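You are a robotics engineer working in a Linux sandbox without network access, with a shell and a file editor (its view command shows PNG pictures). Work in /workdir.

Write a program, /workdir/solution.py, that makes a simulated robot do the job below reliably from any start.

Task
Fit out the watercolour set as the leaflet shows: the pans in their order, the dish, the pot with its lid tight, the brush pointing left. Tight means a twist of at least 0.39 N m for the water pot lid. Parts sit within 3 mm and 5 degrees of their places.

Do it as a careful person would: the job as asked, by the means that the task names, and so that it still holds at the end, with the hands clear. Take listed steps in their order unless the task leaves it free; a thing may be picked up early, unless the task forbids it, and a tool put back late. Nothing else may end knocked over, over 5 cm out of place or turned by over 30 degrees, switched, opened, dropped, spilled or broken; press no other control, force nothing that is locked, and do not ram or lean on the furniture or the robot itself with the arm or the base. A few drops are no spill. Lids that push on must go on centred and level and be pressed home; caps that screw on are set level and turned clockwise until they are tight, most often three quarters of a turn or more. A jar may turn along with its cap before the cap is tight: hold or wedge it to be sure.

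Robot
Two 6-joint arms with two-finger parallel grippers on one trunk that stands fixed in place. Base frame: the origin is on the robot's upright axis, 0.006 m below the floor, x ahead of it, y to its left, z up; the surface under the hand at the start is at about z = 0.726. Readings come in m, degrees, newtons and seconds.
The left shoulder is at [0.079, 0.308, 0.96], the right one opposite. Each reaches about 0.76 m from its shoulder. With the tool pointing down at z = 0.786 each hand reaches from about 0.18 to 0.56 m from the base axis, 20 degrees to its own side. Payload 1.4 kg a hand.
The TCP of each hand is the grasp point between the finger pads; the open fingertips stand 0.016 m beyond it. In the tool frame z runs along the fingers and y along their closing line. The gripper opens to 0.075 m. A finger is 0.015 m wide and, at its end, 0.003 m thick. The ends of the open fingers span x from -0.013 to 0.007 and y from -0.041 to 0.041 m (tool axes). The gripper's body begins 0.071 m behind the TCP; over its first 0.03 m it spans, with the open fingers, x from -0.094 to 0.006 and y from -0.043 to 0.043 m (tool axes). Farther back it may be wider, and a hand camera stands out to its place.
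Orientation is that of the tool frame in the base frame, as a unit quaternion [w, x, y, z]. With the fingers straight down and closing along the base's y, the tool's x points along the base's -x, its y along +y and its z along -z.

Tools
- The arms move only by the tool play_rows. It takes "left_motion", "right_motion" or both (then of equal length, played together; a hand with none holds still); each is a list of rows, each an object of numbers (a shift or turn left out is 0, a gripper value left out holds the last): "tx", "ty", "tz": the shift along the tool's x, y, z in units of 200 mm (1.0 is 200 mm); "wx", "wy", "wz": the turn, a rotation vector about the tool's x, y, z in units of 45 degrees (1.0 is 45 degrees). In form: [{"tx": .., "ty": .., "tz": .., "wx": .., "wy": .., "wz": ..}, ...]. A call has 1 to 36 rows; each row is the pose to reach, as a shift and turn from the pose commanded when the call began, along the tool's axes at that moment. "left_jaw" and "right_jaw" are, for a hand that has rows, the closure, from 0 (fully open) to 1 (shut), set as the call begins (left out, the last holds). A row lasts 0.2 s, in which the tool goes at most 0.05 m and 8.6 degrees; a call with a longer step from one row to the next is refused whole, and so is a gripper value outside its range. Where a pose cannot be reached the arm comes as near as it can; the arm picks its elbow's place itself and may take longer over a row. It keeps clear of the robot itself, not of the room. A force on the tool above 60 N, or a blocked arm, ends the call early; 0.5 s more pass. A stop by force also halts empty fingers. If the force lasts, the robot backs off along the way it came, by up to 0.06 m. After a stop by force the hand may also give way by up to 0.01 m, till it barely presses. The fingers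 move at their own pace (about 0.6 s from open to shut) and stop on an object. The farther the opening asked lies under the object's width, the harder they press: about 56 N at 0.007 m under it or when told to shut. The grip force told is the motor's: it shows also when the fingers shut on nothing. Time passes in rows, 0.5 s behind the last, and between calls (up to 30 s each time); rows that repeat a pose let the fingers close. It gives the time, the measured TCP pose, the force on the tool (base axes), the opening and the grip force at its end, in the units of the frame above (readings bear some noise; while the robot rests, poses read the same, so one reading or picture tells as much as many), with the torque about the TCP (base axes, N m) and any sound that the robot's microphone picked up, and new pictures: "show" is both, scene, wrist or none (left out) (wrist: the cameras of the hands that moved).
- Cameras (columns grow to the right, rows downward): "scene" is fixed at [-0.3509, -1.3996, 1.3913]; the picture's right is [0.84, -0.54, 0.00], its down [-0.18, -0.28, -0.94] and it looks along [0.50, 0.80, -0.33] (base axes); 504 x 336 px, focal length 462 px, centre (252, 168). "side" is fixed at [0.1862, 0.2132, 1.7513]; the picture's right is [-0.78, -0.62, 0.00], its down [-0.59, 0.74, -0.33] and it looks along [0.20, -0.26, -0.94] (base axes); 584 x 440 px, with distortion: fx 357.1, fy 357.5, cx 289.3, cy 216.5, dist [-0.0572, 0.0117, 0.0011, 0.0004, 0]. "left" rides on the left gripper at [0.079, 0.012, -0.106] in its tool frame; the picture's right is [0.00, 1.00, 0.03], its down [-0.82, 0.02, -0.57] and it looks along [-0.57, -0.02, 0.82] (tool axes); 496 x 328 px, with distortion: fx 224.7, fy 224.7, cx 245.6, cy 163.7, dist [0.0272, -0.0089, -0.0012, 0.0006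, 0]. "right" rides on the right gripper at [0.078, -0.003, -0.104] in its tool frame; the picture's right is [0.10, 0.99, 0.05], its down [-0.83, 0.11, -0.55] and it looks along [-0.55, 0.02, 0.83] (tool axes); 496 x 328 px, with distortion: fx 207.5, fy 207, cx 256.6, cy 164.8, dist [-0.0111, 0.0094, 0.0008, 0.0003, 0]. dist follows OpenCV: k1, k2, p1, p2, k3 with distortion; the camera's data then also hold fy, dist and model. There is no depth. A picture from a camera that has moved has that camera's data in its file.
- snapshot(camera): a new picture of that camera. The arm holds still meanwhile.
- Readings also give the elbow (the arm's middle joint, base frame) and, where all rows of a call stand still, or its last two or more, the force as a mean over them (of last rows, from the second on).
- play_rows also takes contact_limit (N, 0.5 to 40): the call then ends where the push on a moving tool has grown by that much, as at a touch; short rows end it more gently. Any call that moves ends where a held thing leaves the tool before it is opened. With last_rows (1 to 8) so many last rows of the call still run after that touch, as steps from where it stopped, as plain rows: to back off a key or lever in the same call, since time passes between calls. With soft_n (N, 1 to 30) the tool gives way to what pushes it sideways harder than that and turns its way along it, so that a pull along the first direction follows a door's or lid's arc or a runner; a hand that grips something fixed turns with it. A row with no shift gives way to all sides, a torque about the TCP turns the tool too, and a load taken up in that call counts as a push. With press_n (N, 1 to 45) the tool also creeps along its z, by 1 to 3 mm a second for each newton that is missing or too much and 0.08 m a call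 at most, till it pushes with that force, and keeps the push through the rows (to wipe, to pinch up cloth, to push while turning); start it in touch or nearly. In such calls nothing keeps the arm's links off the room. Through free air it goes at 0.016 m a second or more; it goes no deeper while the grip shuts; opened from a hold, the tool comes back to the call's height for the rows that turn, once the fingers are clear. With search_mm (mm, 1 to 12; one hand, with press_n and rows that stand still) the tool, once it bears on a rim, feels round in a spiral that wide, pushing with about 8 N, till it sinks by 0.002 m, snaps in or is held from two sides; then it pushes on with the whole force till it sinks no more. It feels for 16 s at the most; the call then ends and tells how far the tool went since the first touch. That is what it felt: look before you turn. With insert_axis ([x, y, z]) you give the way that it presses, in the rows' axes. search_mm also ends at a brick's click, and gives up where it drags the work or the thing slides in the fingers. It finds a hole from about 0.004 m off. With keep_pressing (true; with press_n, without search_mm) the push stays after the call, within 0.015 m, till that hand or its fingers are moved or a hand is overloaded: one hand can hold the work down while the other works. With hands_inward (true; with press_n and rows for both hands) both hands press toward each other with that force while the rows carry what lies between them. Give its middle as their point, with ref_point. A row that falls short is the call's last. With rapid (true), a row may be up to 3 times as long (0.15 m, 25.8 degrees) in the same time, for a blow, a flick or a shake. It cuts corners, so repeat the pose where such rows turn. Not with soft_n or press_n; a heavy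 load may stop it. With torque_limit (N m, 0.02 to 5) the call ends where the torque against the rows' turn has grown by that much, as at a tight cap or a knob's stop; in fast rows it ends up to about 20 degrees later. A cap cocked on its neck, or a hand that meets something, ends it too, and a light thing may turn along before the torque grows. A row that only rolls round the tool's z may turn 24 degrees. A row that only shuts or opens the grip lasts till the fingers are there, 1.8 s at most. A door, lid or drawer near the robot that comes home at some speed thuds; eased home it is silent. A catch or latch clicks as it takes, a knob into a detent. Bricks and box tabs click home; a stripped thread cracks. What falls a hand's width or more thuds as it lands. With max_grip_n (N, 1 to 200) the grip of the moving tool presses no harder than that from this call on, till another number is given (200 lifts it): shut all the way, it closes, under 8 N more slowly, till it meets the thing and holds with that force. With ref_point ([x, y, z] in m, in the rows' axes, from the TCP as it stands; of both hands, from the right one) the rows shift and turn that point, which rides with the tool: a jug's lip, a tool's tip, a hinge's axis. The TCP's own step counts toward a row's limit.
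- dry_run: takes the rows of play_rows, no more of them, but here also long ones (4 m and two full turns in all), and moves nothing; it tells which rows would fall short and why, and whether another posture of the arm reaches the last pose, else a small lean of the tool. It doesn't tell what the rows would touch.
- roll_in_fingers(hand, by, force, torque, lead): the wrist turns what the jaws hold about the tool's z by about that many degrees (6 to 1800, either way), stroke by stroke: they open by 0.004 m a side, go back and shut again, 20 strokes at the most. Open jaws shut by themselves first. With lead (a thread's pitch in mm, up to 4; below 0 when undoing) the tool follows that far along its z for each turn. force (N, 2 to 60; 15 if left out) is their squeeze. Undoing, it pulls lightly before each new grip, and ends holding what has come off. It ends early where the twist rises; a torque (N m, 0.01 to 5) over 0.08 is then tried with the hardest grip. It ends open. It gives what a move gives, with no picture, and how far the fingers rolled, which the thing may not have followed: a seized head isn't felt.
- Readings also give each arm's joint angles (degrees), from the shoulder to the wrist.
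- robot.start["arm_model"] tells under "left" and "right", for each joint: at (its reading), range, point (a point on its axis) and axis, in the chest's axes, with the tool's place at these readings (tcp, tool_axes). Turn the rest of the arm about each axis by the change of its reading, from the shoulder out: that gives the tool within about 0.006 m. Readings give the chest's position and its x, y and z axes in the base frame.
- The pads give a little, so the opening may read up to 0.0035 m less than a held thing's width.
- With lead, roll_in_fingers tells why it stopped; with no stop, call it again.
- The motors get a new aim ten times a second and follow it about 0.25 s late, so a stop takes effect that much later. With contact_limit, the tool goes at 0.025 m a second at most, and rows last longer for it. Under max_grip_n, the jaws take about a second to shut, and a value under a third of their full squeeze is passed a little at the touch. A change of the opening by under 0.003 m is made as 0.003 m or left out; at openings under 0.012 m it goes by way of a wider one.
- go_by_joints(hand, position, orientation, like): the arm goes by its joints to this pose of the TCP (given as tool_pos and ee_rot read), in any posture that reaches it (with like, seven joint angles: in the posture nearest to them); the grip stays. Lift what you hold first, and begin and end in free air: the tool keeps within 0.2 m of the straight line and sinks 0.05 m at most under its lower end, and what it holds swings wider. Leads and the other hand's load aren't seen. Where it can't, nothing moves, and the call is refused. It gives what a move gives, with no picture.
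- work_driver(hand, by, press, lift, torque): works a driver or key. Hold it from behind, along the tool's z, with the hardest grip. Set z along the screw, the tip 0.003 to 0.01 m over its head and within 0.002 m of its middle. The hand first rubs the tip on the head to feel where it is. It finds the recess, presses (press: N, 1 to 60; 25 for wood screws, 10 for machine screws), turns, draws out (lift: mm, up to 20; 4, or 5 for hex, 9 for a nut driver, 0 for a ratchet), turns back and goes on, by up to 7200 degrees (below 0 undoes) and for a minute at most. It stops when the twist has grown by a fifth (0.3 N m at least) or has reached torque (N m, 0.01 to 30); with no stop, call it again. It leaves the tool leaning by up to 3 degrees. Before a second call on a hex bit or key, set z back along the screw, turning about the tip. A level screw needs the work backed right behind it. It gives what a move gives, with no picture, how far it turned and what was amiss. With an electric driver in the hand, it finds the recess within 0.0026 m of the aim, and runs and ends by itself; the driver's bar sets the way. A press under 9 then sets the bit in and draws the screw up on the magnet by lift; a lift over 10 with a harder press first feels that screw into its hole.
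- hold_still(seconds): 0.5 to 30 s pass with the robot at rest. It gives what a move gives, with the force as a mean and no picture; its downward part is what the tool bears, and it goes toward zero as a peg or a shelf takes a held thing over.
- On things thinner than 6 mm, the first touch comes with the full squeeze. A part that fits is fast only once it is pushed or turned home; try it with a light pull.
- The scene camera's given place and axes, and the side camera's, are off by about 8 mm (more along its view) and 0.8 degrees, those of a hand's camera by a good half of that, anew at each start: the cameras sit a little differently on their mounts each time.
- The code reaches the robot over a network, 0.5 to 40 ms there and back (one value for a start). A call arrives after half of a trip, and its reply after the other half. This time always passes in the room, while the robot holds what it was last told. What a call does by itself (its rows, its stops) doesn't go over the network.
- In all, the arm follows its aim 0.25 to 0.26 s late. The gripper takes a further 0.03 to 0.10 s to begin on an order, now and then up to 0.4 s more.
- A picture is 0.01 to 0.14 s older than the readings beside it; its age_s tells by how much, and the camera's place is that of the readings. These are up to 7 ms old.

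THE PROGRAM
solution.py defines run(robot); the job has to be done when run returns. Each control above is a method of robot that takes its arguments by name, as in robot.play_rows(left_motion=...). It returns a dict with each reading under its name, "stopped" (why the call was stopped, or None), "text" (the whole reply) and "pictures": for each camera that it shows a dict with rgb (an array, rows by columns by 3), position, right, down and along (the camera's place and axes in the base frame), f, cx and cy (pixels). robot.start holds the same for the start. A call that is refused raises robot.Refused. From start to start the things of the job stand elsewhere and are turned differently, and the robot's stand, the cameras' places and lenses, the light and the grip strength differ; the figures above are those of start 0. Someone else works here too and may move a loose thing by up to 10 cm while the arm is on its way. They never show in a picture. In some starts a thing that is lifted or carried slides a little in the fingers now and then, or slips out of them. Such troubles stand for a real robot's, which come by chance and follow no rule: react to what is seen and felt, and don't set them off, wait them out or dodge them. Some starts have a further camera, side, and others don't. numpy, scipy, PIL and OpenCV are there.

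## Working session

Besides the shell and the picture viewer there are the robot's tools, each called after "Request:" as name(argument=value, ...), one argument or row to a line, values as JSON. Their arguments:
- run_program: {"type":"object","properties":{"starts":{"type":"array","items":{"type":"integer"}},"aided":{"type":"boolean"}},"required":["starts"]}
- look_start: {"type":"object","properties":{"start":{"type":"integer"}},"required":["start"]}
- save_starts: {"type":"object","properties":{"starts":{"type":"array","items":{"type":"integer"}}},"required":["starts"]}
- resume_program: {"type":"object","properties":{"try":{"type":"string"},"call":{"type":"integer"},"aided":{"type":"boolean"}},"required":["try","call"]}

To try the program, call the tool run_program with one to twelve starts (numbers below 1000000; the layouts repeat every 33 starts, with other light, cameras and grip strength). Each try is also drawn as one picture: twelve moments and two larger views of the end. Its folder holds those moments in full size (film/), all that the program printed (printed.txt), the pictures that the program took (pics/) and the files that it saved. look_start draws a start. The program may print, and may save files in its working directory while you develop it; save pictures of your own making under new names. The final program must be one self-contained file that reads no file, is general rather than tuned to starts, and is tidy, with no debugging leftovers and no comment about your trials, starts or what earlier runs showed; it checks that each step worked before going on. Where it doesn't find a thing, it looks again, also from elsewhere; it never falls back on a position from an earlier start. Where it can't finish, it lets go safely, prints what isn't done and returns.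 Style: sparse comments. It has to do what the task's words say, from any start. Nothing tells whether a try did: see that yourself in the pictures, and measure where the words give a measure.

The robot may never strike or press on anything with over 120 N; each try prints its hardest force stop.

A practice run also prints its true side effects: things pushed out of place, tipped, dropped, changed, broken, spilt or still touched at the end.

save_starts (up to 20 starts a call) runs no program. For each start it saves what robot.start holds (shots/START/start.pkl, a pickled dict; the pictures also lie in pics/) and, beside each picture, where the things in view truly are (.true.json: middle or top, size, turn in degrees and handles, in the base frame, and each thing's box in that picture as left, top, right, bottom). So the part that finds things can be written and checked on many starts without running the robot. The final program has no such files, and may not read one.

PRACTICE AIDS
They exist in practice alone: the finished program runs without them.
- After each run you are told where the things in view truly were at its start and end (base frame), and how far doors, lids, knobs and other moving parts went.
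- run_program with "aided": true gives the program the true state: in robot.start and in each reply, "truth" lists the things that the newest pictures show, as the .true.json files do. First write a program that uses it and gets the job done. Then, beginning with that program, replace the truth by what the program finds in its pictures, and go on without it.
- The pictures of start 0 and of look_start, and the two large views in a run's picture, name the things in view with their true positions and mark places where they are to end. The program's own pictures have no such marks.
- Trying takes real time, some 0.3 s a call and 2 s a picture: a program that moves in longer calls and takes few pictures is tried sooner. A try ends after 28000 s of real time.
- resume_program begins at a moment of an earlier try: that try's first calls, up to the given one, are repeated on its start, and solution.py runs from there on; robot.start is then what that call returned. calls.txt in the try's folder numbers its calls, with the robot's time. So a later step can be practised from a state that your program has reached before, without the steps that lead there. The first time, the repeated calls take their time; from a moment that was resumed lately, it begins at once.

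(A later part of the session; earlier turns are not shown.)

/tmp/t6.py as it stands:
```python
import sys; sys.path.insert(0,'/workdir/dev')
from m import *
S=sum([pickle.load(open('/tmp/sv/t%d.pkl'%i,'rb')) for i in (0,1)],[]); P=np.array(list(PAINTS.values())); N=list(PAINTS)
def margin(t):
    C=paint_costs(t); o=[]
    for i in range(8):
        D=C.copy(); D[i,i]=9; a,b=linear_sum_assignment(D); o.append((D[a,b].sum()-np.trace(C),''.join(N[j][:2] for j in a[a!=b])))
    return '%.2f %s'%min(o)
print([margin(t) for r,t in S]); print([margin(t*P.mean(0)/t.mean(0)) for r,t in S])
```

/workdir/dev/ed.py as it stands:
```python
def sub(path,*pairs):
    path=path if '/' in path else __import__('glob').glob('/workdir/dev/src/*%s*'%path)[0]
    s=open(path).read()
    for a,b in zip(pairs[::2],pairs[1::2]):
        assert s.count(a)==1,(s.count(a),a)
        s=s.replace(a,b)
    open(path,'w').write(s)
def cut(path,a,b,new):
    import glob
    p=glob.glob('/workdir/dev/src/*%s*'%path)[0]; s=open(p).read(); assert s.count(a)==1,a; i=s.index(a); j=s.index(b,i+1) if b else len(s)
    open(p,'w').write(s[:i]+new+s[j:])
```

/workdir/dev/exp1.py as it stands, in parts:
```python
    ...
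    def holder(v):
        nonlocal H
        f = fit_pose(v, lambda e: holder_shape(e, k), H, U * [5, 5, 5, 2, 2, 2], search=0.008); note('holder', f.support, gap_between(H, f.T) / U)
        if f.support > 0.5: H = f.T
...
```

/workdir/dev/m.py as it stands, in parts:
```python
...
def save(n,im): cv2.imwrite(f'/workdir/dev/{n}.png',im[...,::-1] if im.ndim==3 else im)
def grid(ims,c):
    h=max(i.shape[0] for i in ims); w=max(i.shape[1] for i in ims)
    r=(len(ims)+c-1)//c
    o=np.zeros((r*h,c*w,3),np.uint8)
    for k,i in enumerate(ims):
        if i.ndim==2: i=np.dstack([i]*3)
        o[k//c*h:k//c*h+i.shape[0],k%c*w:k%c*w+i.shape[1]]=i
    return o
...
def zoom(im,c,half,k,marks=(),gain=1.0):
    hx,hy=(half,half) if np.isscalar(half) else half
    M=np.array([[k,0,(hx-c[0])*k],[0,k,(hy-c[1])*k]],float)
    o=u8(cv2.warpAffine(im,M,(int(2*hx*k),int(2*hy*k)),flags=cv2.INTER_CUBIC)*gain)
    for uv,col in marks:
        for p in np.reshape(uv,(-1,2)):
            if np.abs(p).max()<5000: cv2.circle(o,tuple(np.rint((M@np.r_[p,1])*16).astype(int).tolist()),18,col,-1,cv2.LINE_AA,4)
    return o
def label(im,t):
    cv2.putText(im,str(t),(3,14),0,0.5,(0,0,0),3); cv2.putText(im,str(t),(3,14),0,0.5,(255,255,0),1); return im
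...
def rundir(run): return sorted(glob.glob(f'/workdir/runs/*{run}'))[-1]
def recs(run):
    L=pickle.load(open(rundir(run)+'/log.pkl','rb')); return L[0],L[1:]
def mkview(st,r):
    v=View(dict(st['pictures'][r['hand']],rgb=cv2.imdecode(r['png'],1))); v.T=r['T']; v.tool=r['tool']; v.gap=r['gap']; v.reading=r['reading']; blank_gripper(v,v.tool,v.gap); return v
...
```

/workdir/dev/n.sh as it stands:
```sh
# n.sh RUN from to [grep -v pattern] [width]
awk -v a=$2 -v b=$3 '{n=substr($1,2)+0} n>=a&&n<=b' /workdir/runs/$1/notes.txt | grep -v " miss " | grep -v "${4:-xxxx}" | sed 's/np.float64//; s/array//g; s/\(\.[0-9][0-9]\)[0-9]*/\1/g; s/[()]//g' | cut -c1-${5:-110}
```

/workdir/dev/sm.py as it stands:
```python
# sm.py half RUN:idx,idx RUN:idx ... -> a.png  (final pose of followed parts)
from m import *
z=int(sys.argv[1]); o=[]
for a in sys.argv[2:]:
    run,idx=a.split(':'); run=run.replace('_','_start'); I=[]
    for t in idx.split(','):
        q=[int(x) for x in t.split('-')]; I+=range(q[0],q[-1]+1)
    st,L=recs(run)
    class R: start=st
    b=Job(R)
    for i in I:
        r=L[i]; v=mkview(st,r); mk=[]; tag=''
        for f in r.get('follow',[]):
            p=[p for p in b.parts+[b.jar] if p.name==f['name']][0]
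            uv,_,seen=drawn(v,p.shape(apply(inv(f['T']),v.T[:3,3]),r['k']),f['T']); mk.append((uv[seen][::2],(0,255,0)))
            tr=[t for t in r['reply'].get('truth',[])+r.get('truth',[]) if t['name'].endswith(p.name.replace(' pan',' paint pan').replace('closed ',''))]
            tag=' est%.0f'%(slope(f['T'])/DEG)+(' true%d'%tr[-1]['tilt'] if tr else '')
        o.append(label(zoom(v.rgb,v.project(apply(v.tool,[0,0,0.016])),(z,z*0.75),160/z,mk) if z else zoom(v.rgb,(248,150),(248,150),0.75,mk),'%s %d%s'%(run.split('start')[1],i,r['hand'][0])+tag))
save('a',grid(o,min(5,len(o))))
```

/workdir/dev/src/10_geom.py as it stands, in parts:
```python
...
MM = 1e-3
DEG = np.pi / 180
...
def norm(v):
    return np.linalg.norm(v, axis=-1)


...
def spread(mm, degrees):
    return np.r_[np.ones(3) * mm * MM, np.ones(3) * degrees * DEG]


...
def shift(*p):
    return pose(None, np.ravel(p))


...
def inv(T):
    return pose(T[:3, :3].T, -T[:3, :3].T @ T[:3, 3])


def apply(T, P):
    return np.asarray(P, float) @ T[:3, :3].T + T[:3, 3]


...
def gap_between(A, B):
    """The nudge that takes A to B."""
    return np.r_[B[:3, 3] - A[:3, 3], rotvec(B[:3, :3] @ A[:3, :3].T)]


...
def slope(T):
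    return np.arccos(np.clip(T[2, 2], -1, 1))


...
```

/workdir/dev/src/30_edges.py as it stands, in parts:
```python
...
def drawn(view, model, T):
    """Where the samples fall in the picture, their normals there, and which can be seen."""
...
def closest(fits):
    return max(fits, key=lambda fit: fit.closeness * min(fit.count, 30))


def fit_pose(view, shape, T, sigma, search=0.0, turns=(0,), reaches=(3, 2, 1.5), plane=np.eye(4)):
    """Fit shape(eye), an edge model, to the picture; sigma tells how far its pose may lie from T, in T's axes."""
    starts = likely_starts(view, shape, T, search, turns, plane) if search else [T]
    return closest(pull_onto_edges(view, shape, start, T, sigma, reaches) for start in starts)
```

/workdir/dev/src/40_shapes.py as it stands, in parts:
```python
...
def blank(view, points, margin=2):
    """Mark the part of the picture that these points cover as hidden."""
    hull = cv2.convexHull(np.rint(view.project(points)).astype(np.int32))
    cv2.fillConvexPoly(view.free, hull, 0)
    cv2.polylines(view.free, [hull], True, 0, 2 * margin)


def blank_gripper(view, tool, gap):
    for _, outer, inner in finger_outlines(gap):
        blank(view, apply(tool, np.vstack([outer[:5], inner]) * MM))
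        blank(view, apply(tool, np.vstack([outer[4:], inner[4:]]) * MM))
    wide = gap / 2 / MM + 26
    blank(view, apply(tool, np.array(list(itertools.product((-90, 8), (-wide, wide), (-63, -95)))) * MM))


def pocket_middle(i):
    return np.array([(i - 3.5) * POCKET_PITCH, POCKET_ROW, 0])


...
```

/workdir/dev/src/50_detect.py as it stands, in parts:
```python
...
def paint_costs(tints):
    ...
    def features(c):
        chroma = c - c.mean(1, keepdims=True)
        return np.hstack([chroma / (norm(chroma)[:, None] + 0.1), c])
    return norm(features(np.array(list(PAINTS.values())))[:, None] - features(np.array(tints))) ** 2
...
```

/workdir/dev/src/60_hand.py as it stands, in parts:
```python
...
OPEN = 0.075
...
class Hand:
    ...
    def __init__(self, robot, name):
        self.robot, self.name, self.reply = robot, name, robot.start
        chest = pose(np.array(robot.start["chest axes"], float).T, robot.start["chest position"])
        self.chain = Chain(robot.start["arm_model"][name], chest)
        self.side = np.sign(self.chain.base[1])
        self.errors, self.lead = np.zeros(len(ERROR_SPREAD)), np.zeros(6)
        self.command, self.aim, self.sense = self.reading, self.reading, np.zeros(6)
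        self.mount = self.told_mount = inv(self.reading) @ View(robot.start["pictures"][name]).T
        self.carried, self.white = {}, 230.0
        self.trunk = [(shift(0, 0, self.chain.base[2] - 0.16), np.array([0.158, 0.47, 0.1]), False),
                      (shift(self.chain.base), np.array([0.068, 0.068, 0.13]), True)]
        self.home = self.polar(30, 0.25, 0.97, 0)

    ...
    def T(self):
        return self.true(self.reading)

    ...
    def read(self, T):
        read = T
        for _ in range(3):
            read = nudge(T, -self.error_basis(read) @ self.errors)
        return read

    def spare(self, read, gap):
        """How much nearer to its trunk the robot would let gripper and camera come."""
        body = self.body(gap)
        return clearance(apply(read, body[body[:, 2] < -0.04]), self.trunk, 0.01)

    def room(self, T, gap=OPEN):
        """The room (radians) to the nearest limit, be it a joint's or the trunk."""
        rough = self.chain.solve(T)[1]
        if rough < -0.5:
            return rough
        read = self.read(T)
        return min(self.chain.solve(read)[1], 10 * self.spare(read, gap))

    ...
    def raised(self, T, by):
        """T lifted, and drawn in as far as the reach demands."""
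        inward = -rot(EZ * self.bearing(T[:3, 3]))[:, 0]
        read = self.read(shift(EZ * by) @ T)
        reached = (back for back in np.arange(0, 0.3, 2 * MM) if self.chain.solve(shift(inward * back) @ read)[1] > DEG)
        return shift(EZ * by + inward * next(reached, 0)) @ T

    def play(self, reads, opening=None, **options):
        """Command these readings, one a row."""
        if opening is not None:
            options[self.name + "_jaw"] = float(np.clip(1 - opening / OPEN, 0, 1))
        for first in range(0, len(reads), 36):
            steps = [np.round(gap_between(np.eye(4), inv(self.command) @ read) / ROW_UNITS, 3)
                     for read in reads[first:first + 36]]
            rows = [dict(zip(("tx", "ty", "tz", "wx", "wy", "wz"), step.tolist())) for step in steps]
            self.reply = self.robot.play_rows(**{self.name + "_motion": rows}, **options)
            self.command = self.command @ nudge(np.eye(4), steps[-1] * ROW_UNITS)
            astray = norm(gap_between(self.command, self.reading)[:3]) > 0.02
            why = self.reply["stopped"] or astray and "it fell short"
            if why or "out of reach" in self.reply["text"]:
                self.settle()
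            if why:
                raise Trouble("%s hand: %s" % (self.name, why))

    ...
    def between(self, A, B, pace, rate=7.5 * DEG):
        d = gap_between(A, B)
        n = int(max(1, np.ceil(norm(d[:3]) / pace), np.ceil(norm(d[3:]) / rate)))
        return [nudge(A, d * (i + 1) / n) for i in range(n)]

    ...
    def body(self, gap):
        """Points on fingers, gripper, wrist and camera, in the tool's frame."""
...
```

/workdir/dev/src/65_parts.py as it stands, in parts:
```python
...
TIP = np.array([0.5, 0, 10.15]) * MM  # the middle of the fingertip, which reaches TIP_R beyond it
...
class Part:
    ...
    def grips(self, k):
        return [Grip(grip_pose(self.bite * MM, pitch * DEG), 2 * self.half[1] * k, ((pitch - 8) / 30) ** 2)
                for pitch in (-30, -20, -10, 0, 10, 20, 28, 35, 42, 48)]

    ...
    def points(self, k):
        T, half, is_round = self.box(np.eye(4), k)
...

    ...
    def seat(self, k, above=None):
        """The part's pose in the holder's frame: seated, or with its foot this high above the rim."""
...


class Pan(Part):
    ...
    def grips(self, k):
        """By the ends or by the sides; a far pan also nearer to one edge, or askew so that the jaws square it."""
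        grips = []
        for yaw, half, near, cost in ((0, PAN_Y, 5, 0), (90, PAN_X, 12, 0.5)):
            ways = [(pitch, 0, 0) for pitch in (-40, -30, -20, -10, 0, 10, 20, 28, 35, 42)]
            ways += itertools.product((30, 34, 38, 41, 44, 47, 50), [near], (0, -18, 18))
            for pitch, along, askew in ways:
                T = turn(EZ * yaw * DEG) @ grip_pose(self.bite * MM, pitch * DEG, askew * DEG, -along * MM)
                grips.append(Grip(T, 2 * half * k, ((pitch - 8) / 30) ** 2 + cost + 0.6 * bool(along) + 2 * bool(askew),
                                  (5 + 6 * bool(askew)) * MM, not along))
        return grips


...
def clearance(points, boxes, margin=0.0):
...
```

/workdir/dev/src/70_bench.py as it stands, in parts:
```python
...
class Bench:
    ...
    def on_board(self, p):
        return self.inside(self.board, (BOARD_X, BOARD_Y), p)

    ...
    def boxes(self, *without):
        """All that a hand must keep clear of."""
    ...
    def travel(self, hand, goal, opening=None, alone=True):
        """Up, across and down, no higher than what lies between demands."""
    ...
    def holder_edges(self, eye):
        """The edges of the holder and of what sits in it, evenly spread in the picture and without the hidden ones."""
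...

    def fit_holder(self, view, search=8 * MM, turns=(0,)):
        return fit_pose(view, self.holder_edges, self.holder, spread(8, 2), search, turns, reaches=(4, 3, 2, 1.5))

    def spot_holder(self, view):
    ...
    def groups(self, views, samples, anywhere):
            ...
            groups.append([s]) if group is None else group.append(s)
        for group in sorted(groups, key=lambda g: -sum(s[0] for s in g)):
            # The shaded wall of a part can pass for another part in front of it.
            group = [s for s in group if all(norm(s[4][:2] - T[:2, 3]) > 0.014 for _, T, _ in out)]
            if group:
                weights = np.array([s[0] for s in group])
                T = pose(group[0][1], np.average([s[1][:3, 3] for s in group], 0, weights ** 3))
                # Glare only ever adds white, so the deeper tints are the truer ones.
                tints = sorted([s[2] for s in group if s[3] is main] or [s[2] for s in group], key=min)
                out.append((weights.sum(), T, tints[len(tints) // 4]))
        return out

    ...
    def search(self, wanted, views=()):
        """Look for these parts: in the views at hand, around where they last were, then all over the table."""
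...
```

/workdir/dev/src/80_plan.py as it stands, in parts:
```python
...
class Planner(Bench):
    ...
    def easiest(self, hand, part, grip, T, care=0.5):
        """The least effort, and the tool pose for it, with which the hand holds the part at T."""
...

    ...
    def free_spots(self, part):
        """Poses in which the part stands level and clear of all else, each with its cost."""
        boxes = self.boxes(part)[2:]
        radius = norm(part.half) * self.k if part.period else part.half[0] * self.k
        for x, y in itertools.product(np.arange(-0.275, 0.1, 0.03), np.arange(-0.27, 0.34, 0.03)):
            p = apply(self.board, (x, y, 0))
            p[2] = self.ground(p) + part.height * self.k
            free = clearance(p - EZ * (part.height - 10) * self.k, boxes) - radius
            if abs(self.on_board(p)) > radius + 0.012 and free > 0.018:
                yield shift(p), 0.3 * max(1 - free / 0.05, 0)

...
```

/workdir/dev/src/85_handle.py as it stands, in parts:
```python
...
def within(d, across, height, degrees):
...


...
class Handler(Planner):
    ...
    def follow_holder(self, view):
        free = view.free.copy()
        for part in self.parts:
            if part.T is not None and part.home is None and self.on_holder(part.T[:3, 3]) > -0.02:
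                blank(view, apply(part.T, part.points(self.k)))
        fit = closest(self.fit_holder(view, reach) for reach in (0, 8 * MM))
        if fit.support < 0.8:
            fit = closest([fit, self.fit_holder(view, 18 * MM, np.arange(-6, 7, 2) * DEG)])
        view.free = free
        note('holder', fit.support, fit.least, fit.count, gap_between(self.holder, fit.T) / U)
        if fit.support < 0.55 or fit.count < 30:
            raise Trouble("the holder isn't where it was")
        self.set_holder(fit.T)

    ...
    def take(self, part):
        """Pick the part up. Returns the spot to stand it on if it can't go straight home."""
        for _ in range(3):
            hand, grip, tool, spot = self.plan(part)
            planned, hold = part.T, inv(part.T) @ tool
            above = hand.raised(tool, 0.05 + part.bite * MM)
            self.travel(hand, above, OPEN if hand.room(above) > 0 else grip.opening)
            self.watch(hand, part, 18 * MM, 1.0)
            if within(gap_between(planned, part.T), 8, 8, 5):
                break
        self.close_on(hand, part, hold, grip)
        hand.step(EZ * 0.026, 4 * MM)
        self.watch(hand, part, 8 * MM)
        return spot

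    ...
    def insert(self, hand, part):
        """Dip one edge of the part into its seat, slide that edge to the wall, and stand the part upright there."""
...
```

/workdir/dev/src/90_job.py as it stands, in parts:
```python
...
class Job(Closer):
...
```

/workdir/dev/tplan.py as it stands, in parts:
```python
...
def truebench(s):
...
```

```bash
cd /workdir/dev && python3 - <<'E'
from ed import *
sub('60_','''self.chain.base[2] - 0.16), np.array([0.158, 0.47, 0.1]), False),''','''self.chain.base[2] - 0.095), np.array([0.16, 0.44, 0.036]), False),''')
cut('60_','    def spare(self','    def room(self','''    def spare(self, read, gap):
        """How much nearer to the trunk the hand may come."""
        return clearance(apply(read, self.body(gap)), self.trunk, 0.012)

''')
sub('60_','''        """Command these readings, one a row."""
''','''        """Command these readings, one a row, swerving ahead of the trunk where need be."""
        gap, swerves = max(self.gap, opening or 0), [shift(x, 0, 0) for x in np.arange(0, 0.04, 2 * MM)]
        reads = [next((S @ read for S in swerves if self.spare(S @ read, gap) > 0), read) for read in reads]
        reads = [row for a, b in zip([self.command] + reads, reads) for row in self.between(a, b, 0.04, 8.3 * DEG)]
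''')
sub('85_','''            above = hand.raised(tool, 0.05 + part.bite * MM)
            self.travel(hand, above, OPEN if hand.room(above) > 0 else grip.opening)
''','''            self.travel(hand, hand.raised(tool, 0.05 + part.bite * MM), OPEN)
''')
sub('80_','if abs(self.on_board(p)) > radius + 0.012 and free > 0.018:','if abs(self.on_board(p)) > radius + 0.012 and free > 0.018 and p[0] > 0.25:')
E
python3 tplan.py 5 6; cat >> /tmp/t6.py <<'E'
def mk(soft,w):
    def pc(tints):
        def features(c):
            chroma = c - c.mean(1, keepdims=True)
            return np.hstack([chroma / (norm(chroma)[:, None] + soft), c*w])
        return norm(features(P)[:, None] - features(np.array(tints))) ** 2
    return pc
for soft,w in ((.1,1),(.05,1),(.1,.7),(.05,.7)):
    paint_costs=mk(soft,w); print(soft,w,sorted(margin(t) for r,t in S)[:6])
print(np.median([t for r,t in S],0).ravel())
for r,t in S: print(np.round([np.arctan2((c[1]-c[2])*.866,c[0]-(c[1]+c[2])/2)/DEG for c in t[[0,1,2,6]]]).astype(int),end='')
E
python3 /tmp/t6.py | tail -7
```

```text
5 l20:0.3 l40:20.9>l10:0.0 l10:0.0 l10:0.0 l10:0.0 l10:0.0 l20:0.5 l20:0.4 l10:0.0 r20:0.3 r20:0.3 r0:0.3  9s
['0.30 rebr', '0.33 orbr', '0.29 rebr', '0.37 orbr', '0.05 yeor', '0.31 rebr', '0.46 rebr', '0.41 rebr', '0.34 rebr', '0.22 yeor', '0.33 rebr', '0.31 rebr', '0.25 yeor', '0.36 rebr', '0.33 rebr', '0.41 rebr', '0.38 rebr', '0.20 yeor', '0.37 yeor']
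0.1 1 ['0.04 yeor', '0.17 yeor', '0.25 yeor', '0.28 rebr', '0.29 yeor', '0.32 rebr']
0.05 1 ['0.06 yeor', '0.21 yeor', '0.28 yeor', '0.30 rebr', '0.34 rebr', '0.34 yeor']
0.1 0.7 ['0.07 yeor', '0.17 yeor', '0.18 orbr', '0.20 orbr', '0.20 yeor', '0.22 orbr']
0.05 0.7 ['0.10 yeor', '0.17 orbr', '0.21 orbr', '0.21 orbr', '0.21 yeor', '0.23 orbr']
[1.052 1.012 0.452 1.032 0.751 0.403 1.004 0.282 0.27  0.626 0.324 0.788 0.299 0.447 0.914 0.336 0.756 0.38  0.648 0.396 0.263 0.283 0.267 0.252]
[60 29 -8 12][51 22 -6 13][61 36  6 24][57 29  6 23][43 32  3 22][60 35 -5 15][54 23 -6 13][56 28  4 22][59 34  3 24][60 45 -5 17][60 39  7 24][48 21  2 18][54 30 -9 13][63 33  6 25][55 34  6 22][60 35  7 27][57 28 -4 17][46 29  0 16][52 27 -3 17]
```

```bash
cd /workdir/dev && python3 - <<'E'
from ed import *
sub('70_','''                tints = sorted([s[2] for s in group if s[3] is main] or [s[2] for s in group], key=min)
                out.append((weights.sum(), T, tints[len(tints) // 4]))
''','''                plain = [s for s in group if s[3] is main and norm(s[1][:3, 3] - T[:3, 3]) < 0.01] or group
                tints = sorted((s[2] for s in plain), key=min)
                out.append((weights.sum(), T, np.median(tints[:len(tints) // 2 + 1], 0)))
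''')
sub('50_','[:, None] + 0.1), c]','[:, None] + 0.08), c]')
E
cat > /tmp/t1.py <<'E'
import sys; sys.path.insert(0,'/workdir/dev')
from tplan import *
b=truebench(5); p=b.pans[1]; h=b.hands[0]; B=b.boxes(p)
for g in p.grips(b.k):
    c,t=b.easiest(h,p,g,p.T)
    if c<99:
        body=h.body(g.opening)
        print(round(180-slope(g.T)/DEG),round(g.width*1000),round(c,1),round(g.cost,1),'room %.0f'%(h.room(t,g.opening)/DEG),[round(clearance(apply(t,body),[x],0.05*norm((body-TIP)*[1,0,1]))*1000) for x in B[:7]])
E
python3 /tmp/t1.py
```

```text
40 41 11.5 2.6 room 8 [-4, 24, 115, 242, 614, 19, 66]
```

```bash
cd /workdir/dev && python3 - <<'E'
from ed import *
sub('65_','''for pitch in (-40, -30, -20, -10, 0, 10, 20, 28, 35, 42)]
''','''for pitch in (-34, -30, -20, -10, 0, 10, 20, 28, 35, 42)]
            ways += itertools.product((-36, -32, -26), [-near], [0])
''')
E
python3 /tmp/t1.py; python3 tplan.py 5 6; sh n.sh 026_start10 97 99 "pan" 110 | tail -7;  grep -B1 "holder isn't" ../runs/026_start{10,16}/notes.txt -h | grep " holder 0" | cut -c1-70; python3 sm.py 0 026_10:99,138,142,150,184,189,199,216,220 026_16:150
```

```text
34 41 6.8 2.0 room 1 [6, 30, 116, 258, 614, 8, 49]
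36 41 0.4 2.8 room 6 [4, 23, 115, 248, 615, 15, 60]
32 41 6.8 2.4 room 1 [6, 28, 115, 260, 614, 8, 49]
5 l20:0.3 l36:3.4>l10:0.0 l10:0.0 l10:0.0 l10:0.0 l10:0.0 l20:0.5 l20:0.4 l10:0.0 r20:0.3 r20:0.3 r0:0.3  9s
#97 holder 0.87 0.84 304 [ 0.77 -0.2 -1.4 -0.15 0.29 -0.03]
#98 holder 0.85 0.81 303 [-0.23 -1.04 -0.04 -0.08 -0.14 -0.12]
#98 AT [-0.72 0.16 9.5 -7.02 7.16 0.35] F [0.6, -0.2, 1.4]
#99 holder 0.51 0.31 177 [ 6.81 2.28 3.13 -0.18 1.06 0.11]
#99 TROUBLE the holder isn't where it was
#99 holder 0.519 0.317 177 [ 6.81 2.28 3.13 -0.18 1.06 0.11]
#138 holder 0.33 0.178 71 [-17.07 0.69 -0.15 -0.66 0.27 1.16]
#142 holder 0.368 0.221 77 [-3.93 -2.57 -1.62 -0.23 -0.43 -0.28]
#150 holder 0.348 0.211 70 [-5.24 -2.39 -0.2 -0.64 0.03 -0.35]
#184 holder 0.339 0.165 64 [-9.12 -1.57 -1.3 0.89 -0.69 -0.29]
#189 holder 0.333 0.181 63 [-8.96 -1.41 -2.02 1.21 -1.94 -1. ]
#199 holder 0.381 0.216 59 [-9.02 -0.75 -1.31 1.48 -0.71 0.24]
#216 holder 0.528 0.483 149 [-0.38 2.23 -0.83 1.35 0.68 0.6 ]
#258 holder 0.543 0.417 132 [17.65 -8.08 -0.69 2.93 0.28 0.01]
#326 holder 0.541 0.432 106 [-7.58 -3.32 3.14 -1.73 -1.06 -1.01]
#150 holder 0.513 0.321 156 [ 2.45 0.5 -0.95 0.11 0.06 0.1 ]
```

View /workdir/dev/a.png

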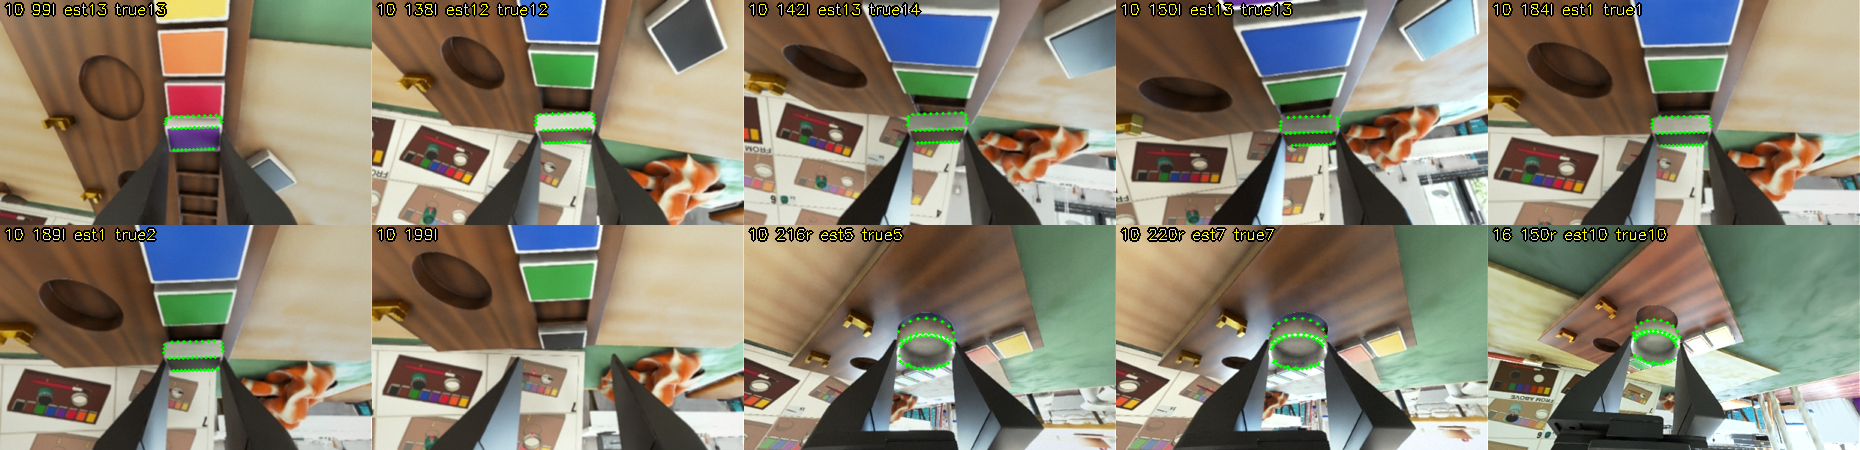

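```bash
cd /workdir/dev && cat > hf.py <<'E'
from m import *
import m
def state(run,i):
    st,L=state.c.setdefault(run,None) or state.c.__setitem__(run,recs(run)) or state.c[run]
    class R: start=st
    b=Job(R); r=L[i]; v=mkview(st,r); f=next(x['follow'][0] for x in L[i::-1] if 'follow' in x); b.k=next(x['k'] for x in L if 'k' in x); b.board=f['board']
    b.holder=next(x[3] for x in r['fits'] if norm(x[3][:3,3]-f['holder'][:3,3])<0.03)
    txt=open(rundir(run)+'/notes.txt').read()
    for j,p in enumerate(b.pans): p.rim=pocket_middle(j)
    for p in b.parts:
        if any(int(g[0])<i and float(g[1])<1.7 for g in re.findall(r'#(\d+) HOME %s ([\d.]+)'%p.name,txt)): p.home=p.seat(b.k); p.T=b.holder@p.home
    if r['reply'][r['hand']+'_finger_force']>8: blank_gripper(v,v.tool,v.gap+6*MM)
    for f in r.get('follow',[])[:1]:
        p=[p for p in b.parts+[b.jar] if p.name==f['name']][0]
        if p.home is None and r['reply'][r['hand']+'_finger_force']>8: p.T=f['T']
    return b,v
state.c={}
CASES=[('026_start10',i) for i in (99,138,142,150,184,189,199,216,258,326)]+[('026_start16',150)]
if __name__=='__main__':
    o=[]; m.note=lambda *a: print(*['%.2f'%x if isinstance(x,float) else np.round(x,1) if isinstance(x,np.ndarray) else x for x in a])
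    for run,i in CASES[:10]:
        b,v=state(run,i); H0=b.holder
        try: b.follow_holder(v)
        except Trouble: pass
        mk=[]
        for H,c in ((H0,(255,0,0)),(b.holder,(0,255,0))):
            uv,_,s=drawn(v,b.holder_edges(apply(inv(H),v.T[:3,3])),H); mk.append((uv[s],c))
        o.append(label(zoom(v.rgb,(248,125),(248,125),0.8,mk[:1+(b.holder is not H0)]),i))
    save('a',grid(o,5))
E
python3 hf.py
```

```text
holder 0.51 0.32 171 [ 6.8  2.3  3.1 -0.2  1.1  0.1]
holder 0.33 0.19 68 [-0.8 -6.2 -2.1 -2.1 -0.1 -0.9]
holder 0.37 0.22 77 [-3.9 -2.6 -1.6 -0.2 -0.4 -0.3]
holder 0.35 0.21 70 [-5.2 -2.4 -0.2 -0.6  0.  -0.3]
holder 0.34 0.16 64 [-9.1 -1.6 -1.3  0.9 -0.7 -0.3]
holder 0.33 0.18 63 [-9.  -1.4 -2.   1.2 -1.9 -1. ]
holder 0.40 0.29 77 [-8.9 -0.4 -2.6  1.8 -1.3  0. ]
holder 0.56 0.46 154 [-0.6  2.5 -0.9  1.   0.7  0.5]
holder 0.55 0.43 132 [17.5 -8.4 -0.6  3.1  0.3  0.1]
holder 0.52 0.37 129 [ 0.5 -2.4  1.  -0.1 -0.2 -0.3]
```

View /workdir/dev/a.png

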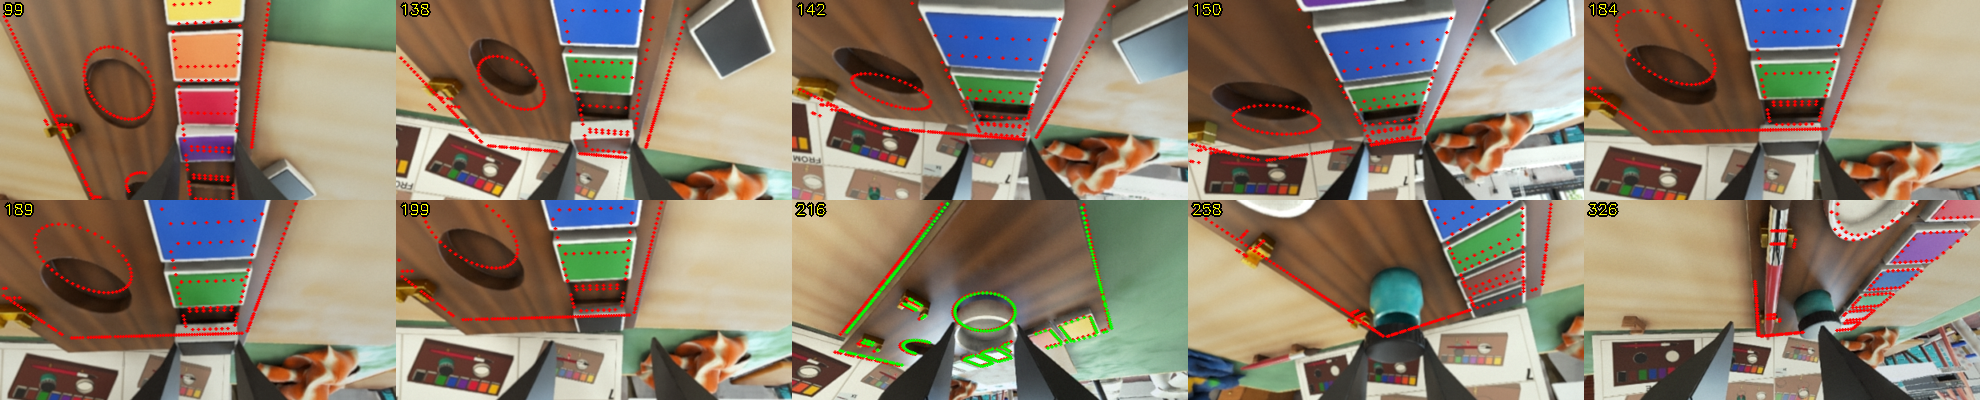

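```bash
cd /workdir/dev && cat > /tmp/t9.py <<'E'
import sys,time; sys.path.insert(0,'/workdir/dev')
from hf import *
for run,i in CASES:
    b,v=state(run,i); H=b.holder; o=[]
    for p in b.parts:
        if p.T is not None and p.home is None: blank(v,apply(p.T,p.points(b.k)))
    for zs,turns,re_ in (((0,),(0,),(14,10,7,5,3,2,1.5)),((0,-4,4,-8,8,-12,12),(0,),(4,3,2,1.5)),((0,-4,4,-8,8,-12,12),(0,),(10,7,5,3,2,1.5)),((0,-6,6),(0,-3,3),(14,10,7,5,3,2,1.5))):
        t=time.time(); f=closest(fit_pose(v,b.holder_edges,shift(0,0,z*MM)@H,spread(8,2),s*MM,np.array(turns)*DEG,reaches=re_) for z in zs for s in (0,16))
        o.append('%.2f %s %.1fs'%(f.support,(gap_between(H,f.T)/U).round().astype(int).tolist() if len(o)==2 else '',time.time()-t))
    print(i,' | '.join(o))
E
python3 /tmp/t9.py
```

```text
99 0.87  0.3s | 0.87  1.1s | 0.87 [6, 2, 5, 0, -1, 0] 1.5s | 0.87  0.8s
138 0.85  0.4s | 0.85  1.5s | 0.85 [-4, -8, -7, 0, 1, 0] 2.2s | 0.84  1.4s
142 0.56  0.4s | 0.84  1.6s | 0.74 [-11, -4, -5, 0, 1, -1] 2.4s | 0.74  1.4s
150 0.82  0.4s | 0.81  1.6s | 0.82 [-13, -3, -5, 1, 1, 0] 2.4s | 0.82  1.4s
184 0.57  0.4s | 0.85  1.6s | 0.85 [11, 2, 7, 0, -1, 0] 2.3s | 0.86  1.3s
189 0.46  0.4s | 0.84  1.6s | 0.85 [11, 1, 7, 0, -1, 0] 2.4s | 0.85  1.3s
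199 0.47  0.4s | 0.77  1.7s | 0.79 [12, 4, 7, 0, -1, 0] 2.4s | 0.79  1.4s
216 0.71  0.3s | 0.71  1.6s | 0.71 [-2, 8, -2, 1, 0, 1] 2.4s | 0.71  1.2s
258 0.78  0.6s | 0.78  2.4s | 0.78 [6, 0, 5, 0, 0, 0] 3.6s | 0.78  2.1s
326 0.51  0.7s | 0.52  2.7s | 0.51 [0, -2, 1, 0, 0, 0] 3.7s | 0.52  2.0s
150 0.50  0.3s | 0.51  1.7s | 0.51 [2, 0, -1, 0, 0, 0] 2.4s | 0.50  1.4s
```

```bash
cd /workdir/dev && python3 - <<'E'
from ed import *
sub('70_','''    def fit_holder(self, view, search=8 * MM, turns=(0,)):
        return fit_pose(view, self.holder_edges, self.holder, spread(8, 2), search, turns, reaches=(4, 3, 2, 1.5))
''','''    def fit_holder(self, view, search=8 * MM, turns=(0,), higher=0.0):
        return fit_pose(view, self.holder_edges, shift(0, 0, higher) @ self.holder, spread(8, 2), search, turns,
                        reaches=(8, 6) * bool(search) + (4, 3, 2, 1.5))
''')
sub('85_','''        view.free = free
''','''        if fit.support < 0.74:
            fit = closest([fit] + [self.fit_holder(view, 16 * MM, higher=z * MM) for z in (-12, -8, -4, 4, 8, 12)])
        view.free = free
''','''        if fit.support < 0.55 or fit.count < 30:
''','''        if fit.support < (0.42 if within(gap_between(self.holder, fit.T), 4, 3, 1.5) else 0.58) or fit.count < 30:
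''')
E
sed -i 's/CASES\[:10\]/CASES/' hf.py; python3 hf.py | cut -c1-16 | tr '\n' ' '; python3 at.py 026 sum | tail -12 | cut -c1-150; python3 at.py 026 | head -32 | cut -c1-190
```

```text
holder 0.86 0.80 holder 0.85 0.83 holder 0.76 0.75 holder 0.82 0.77 holder 0.86 0.75 holder 0.84 0.72 holder 0.78 0.76 holder 0.71 0.60 holder 0.78 0.68 holder 0.51 0.41 holder 0.52 0.34 {'pan': [97, 128], 'dish': [12, 12], 'pot': [25, 26], 'lid': [12, 16], 'brush': [14, 17]}
s10 #113  blue l p20 w43 (1,1) |-1 -2 z-2.5 |0 2 z-3.7 |2 3 z-4.2 |3 5 z-4.6 |2 4 z-3.0 >-2.9 @2.5 3.7 4.3 -2 16 -4.7 F
s10 #157  brow l p28 w43 (-1,-1) |0 4 z-3.2 |-3 0 z-3.8 |-4 -3 z-2.9 |-4 -4 z-3.4 |-3 -4 z-4.9 >-4.7 @1.0 4.5 2.8 -0 7 -2.1 F
s10 #164  brow l p28 w43 (-1,1) |2 -3 z-2.0 |0 0 z-3.7 |-1 1 z-2.6 |-2 2 z-2.2 |-2 1 z-3.2 >-4.5 >-4.5 @-5.2 3.2 1.0 5 -10 8.3 F
s10 #169  brow l p28 w43 (-1,-1) |5 2 z-2.1 |-1 -2 z-3.0 |-4 -4 z-3.5 |-3 -3 z-3.6 >-4.5 >-4.5 @2.9 -1.3 -2.3 -2 -12 -4.8 F
s10 #183  blac l p28 w43 (-1,-1) |1 3 z-2.7 |-2 -2 z-4.3 |-4 -4 z-2.4 |-4 -5 z-2.5 |4 -4 z2.9 @0.6 2.5 8.5 7 -11 -0.3 F
s10 #188  blac l p28 w43 (-1,-1) |-0 4 z-3.4 |-2 -0 z-4.4 |-3 -3 z-2.5 |-3 -4 z-3.1 |4 -3 z2.3 @2.4 1.3 9.0 7 -11 -0.2 F
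s10 #257  lid l p28 w44 (0.8,-0.5) |-3 1 z0.3 |-1 1 z0.1 |7 -7 z2.2 @-2.6 2.5 8.4 -5 -8 -0.1 F
s11 #73  purp l p20 w27 (1,-1) |-3 3 z-2.9 |2 1 z-3.1 |4 -2 z-2.6 |4 -3 z-2.2 |3 -2 z-0.7 >0.6 @0.3 -0.3 1.5 0 0 0.1 F
s11 #92  blue l p28 w27 (-1,1) |2 -1 z-2.3 |-1 -1 z-3.9 |-2 0 z-2.6 |-3 2 z-3.4 |-3 2 z-0.8 >0.3 @1.8 -0.6 0.8 -0 -1 -0.3 F
s11 #122  brow r p42 w42 (-1,-1) |2 3 z-2.9 |-1 -1 z-4.9 |-2 -2 z-4.3 |-3 -3 z-5.1 |-4 -3 z-4.3 >-3.6 @-9.3 -2.2 0.2 -4 23 9.5 F
s11 #129  brow r p42 w42 (1,-1) |-0 4 z0.7 |0 4 z1.3 |2 2 z2.9 @4.7 2.4 8.3 7 10 -0.7 F
s11 #135  brow r p42 w42 (1,1) |-2 -2 z-0.8 |1 4 z-1.1 |2 8 z-1.2 |5 9 z2.2 @-1.9 -0.9 5.4 -4 6 -0.1 F
s14 #45  yell l p10 w42 (-1,1) |2 -2 z-2.2 |-2 1 z-3.4 |-2 2 z-5.0 |-4 4 z-5.2 |-3 5 z-4.8 >-4.5 @0.4 0.2 -1.5 4 -0 0.3 F
s14 #58  oran l p28 w42 (1,1) |-2 -2 z-2.9 |1 -0 z-3.3 |1 2 z-6.3 |3 4 z-7.0 |4 4 z-3.0 >-2.1 @-1.8 -1.7 8.1 -7 11 -0.1 N
s14 #63  oran l p28 w42 (1,-1) |-3 2 z-2.4 |-0 0 z-3.2 |3 -0 z-3.0 |3 -0 z-4.5 |3 0 z-2.7 >-2.0 @-0.5 0.1 1.9 5 0 0.5 F
s14 #66  oran l p28 w42 (-1,1) |3 -1 z-3.2 |-2 2 z-4.1 |-4 5 z-6.4 |-3 4 z-3.5 >-2.4 @-1.4 0.2 1.7 5 -0 0.9 F
s14 #105  blue l p28 w42 (1,1) |-2 -1 z-1.4 |1 -0 z-2.8 |1 2 z-7.0 |2 2 z-7.7 |2 1 z-5.2 >-4.0 @0.9 1.6 -1.3 2 -8 3.8 F
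s14 #112  blue l p28 w42 (1,-1) |-3 3 z-3.4 |-0 -1 z-4.7 |1 -2 z-5.3 |3 -2 z-5.8 |2 -2 z-4.0 >-3.8 @-0.7 1.1 -1.0 1 -7 2.6 F
s14 #115  blue l p28 w42 (-1,1) |3 -3 z-3.1 |-1 1 z-5.1 |-5 3 z-5.9 |-3 3 z-5.2 >-4.4 @-1.5 0.8 -2.0 3 -0 -0.3 F
s14 #238  brus r p10 w11 (0,0) |-1 1 z-2.0 >-4.6 >-4.6 @-1.5 -0.3 -4.2 0 0 0.2 F
s15 #552  brus r p10 w11 (0,0) |0 1 z-3.1 >-4.4 >-4.4 @-1.8 -0.3 -4.5 0 0 0.5 F
s16 #46  yell l p10 w40 (1,-1) |-2 3 z-2.7 |-1 -2 z-3.5 |0 -2 z-5.2 |1 -5 z-7.0 |1 -4 z-5.2 >-4.2 @-0.5 -0.6 -1.2 -2 3 -0.9 F
s16 #50  yell l p10 w40 (1,1) |-3 -3 z-3.2 |1 2 z-3.4 |2 4 z-5.2 |4 6 z-6.9 |3 6 z-4.9 >-4.3 @-0.4 -0.7 -1.1 -2 3 1.0 F
s18 #110  brow l p20 w40 (-1,-1) |2 2 z-1.9 |-0 -2 z-2.6 |-2 -2 z-2.3 |-3 -4 z-2.3 |-2 -3 z-0.2 >0.7 @0.4 -0.6 1.1 0 -0 0.3 F
s18 #115  brow l p20 w40 (-1,1) |4 -3 z0.0 |-0 1 z-3.4 |-2 3 z-3.0 |-2 5 z-2.7 |-3 3 z-2.8 >-2.3 @-0.7 3.9 5.7 -1 15 -2.0 F
s18 #119  brow l p20 w40 (-1,-1) |3 3 z-1.9 |1 -2 z-1.7 |-3 -4 z-2.6 |-1 -4 z-0.5 >0.6 @0.8 -1.6 1.3 0 -1 0.2 F
s18 #132  brow l p20 w40 (-1,1) |2 -2 z-2.9 |0 1 z-2.6 |0 1 z-1.9 |-0 2 z-2.3 |0 2 z0.1 >0.9 @1.2 0.7 1.4 -0 -0 0.2 F
s18 #136  brow l p20 w40 (-1,-1) |4 2 z-2.2 |-1 -1 z-3.8 |-4 -2 z-4.6 |-4 -3 z-4.2 |-4 -3 z-4.9 >-4.6 @-0.3 3.3 4.5 -2 11 -4.7 F
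s18 #140  brow l p20 w40 (-1,1) |3 -4 z-1.9 |3 -2 z-1.7 |-0 3 z-2.4 |-0 2 z-0.3 >0.8 @1.0 0.7 1.4 -1 -1 -0.2 F
s2 #54  yell r p10 w42 (-1,1) |3 -2 z-3.6 |-2 2 z-3.2 |-2 4 z-6.6 |-4 5 z-7.3 |-4 4 z-7.0 >-6.5 @-0.5 0.5 -0.9 -0 3 0.0 F
s3 #164  pot r p10 w41 (0.6,-0.8) |-2 1 z-2.8 |-2 1 z-4.2 |1 -2 z-7.3 |1 -2 z-2.0 @-1.6 1.4 8.3 9 6 0.1 F
s3 #177  lid r p10 w42 (0.4,-0.9) |-2 4 z-2.3 |-1 -1 z-2.7 |1 -1 z-1.8 >-4.0 >-4.1 @-1.2 0.1 -0.8 -1 -4 -0.2 F
```

```bash
cd /workdir/dev && cat > tws.py <<'E'
import re,glob,sys
for d in sorted(glob.glob('/workdir/runs/%s_start*'%sys.argv[1])):
    L=[l for l in open(d+'/notes.txt') if ' ST twist' in l]
    print(d.split('start')[1],len(L),' '.join('%.2f/%.0f'%(float(re.search(r'Mz (\S+)',l)[1]),float(re.search(r'rel (\S+)',l)[1])) for l in L[:2]+L[-7:]))
E
python3 tws.py 026; for a in "15 40 42" "19 43 46" "3 42 47"; do set -- $a; echo == $1; sh n.sh 026_start$1 $2 $3 "assign" 95 | tail -8; done; sh n.sh 026_start16 127 128 xxx 200 | tail -3;  python3 sm.py 70 026_15:40-42 026_19:45-46 026_3:45-47 026_2:103 026_6:59
```

```text
10 9 0.23/204 0.29/200 0.35/197 0.38/195 0.45/192 0.41/190 0.46/188 0.51/185 1.00/185
11 17 0.10/82 0.11/78 0.41/42 0.43/40 0.47/33 0.48/31 0.43/29 0.79/28 1.10/27
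14 10 0.20/350 0.27/346 0.35/338 0.47/335 0.44/333 0.48/331 0.49/327 0.77/327 1.10/327
15 10 0.19/83 0.25/79 0.43/72 0.45/70 0.49/68 0.47/65 0.49/63 0.81/62 1.17/62
16 10 0.15/272 0.26/267 0.37/258 0.42/255 0.45/253 0.51/251 0.52/249 0.77/247 1.07/246
17 59 0.14/147 0.07/142 0.46/271 0.50/269 0.53/266 0.56/265 0.58/262 0.63/259 1.08/259
18 29 0.06/294 0.09/288 0.42/194 0.47/192 0.47/189 0.50/186 0.47/185 0.66/184 1.01/184
19 20 0.07/154 0.07/150 0.44/93 0.42/90 0.44/88 0.47/86 0.50/84 0.69/83 0.93/84
2 51 0.14/334 0.07/328 0.41/131 0.42/128 0.43/125 0.43/123 0.48/120 0.86/121 1.20/121
3 12 0.21/72 0.29/67 0.61/55 0.63/53 0.72/51 0.71/49 0.75/46 0.82/44 1.19/44
5 48 0.09/183 0.09/178 0.47/353 0.50/352 0.57/350 0.53/347 0.55/344 0.68/343 0.98/344
6 10 0.21/35 0.23/30 0.33/22 0.34/20 0.41/17 0.35/14 0.72/15 0.86/14 0.94/14
== 15
#41 UNSEEN yellow pan
#41 reach 16.3 [ 0.59 0.06 -0.17 -0.35 -0.17 -0.04]
#42 yellow pan 0.06 0.04 7 [ 5.21 -0.25 3.26 -0. 0. 1.52] loose 0 0
#42 yellow pan 0.10 0.09 16 [-2.58 0.49 -2.61 0. -0. -9.24] loose 0 0
#42 UNSEEN yellow pan
#42 reach 0 [ 1.54 0.56 0.41 0.02 -0.37 0.1 ]
#42 gap 0 43.5
#42 TROUBLE the fingers missed the yellow pan
== 19
#45 UNSEEN yellow pan
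#45 reach 0 [-2.94 -1.16 -2.18 -0.3 0.47 0.05]
#46 yellow pan 0.27 0.24 31 [-1.23 0.59 7.27 -0. 0. 3.14] loose 0 0
#46 yellow pan 0.26 0.24 34 [-4.63 1.37 7.97 -0. -0. 11.69] loose 0 2.09e-06
#46 UNSEEN yellow pan
#46 reach 0 [-3.52 -1.13 -2.34 -0.38 0.83 0.01]
#46 gap 0 43.9
#46 TROUBLE the fingers missed the yellow pan
== 3
#44 reach 16.3 [-2.6 1.24 -1.8 -0.02 0.72 0.22]
#45 yellow pan 0.99 0.97 125 [ 0.49 0.59 0.61 0. -0. 0.02] loose 0.00 0.80
#45 reach 16.3 [-2.78 0.58 0.17 0.14 0.6 0.03]
#46 yellow pan 0.93 0.92 118 [ 0.36 -0.04 2.27 0. -0. -0.19] loose 0.00 0.43
#46 reach 16.3 [ 1.52 0.11 8.31 -0.1 -0.88 0.03]
#47 yellow pan 0.94 0.88 119 [-1.31 -0.54 -2.86 0. -0. -0.03] loose 0.00 0.57
#47 reach 16.3 [-0.53 -0.78 -4.08 -0.16 0.27 0.1 ]
#47 TROUBLE the yellow pan is out of reach
#128 stage [ 1.84 -2.92 4.7 ] -1.48
#128 stage [ 0.99 -3.81 5.66] -1.69
#128 TROUBLE left hand: it fell short
```

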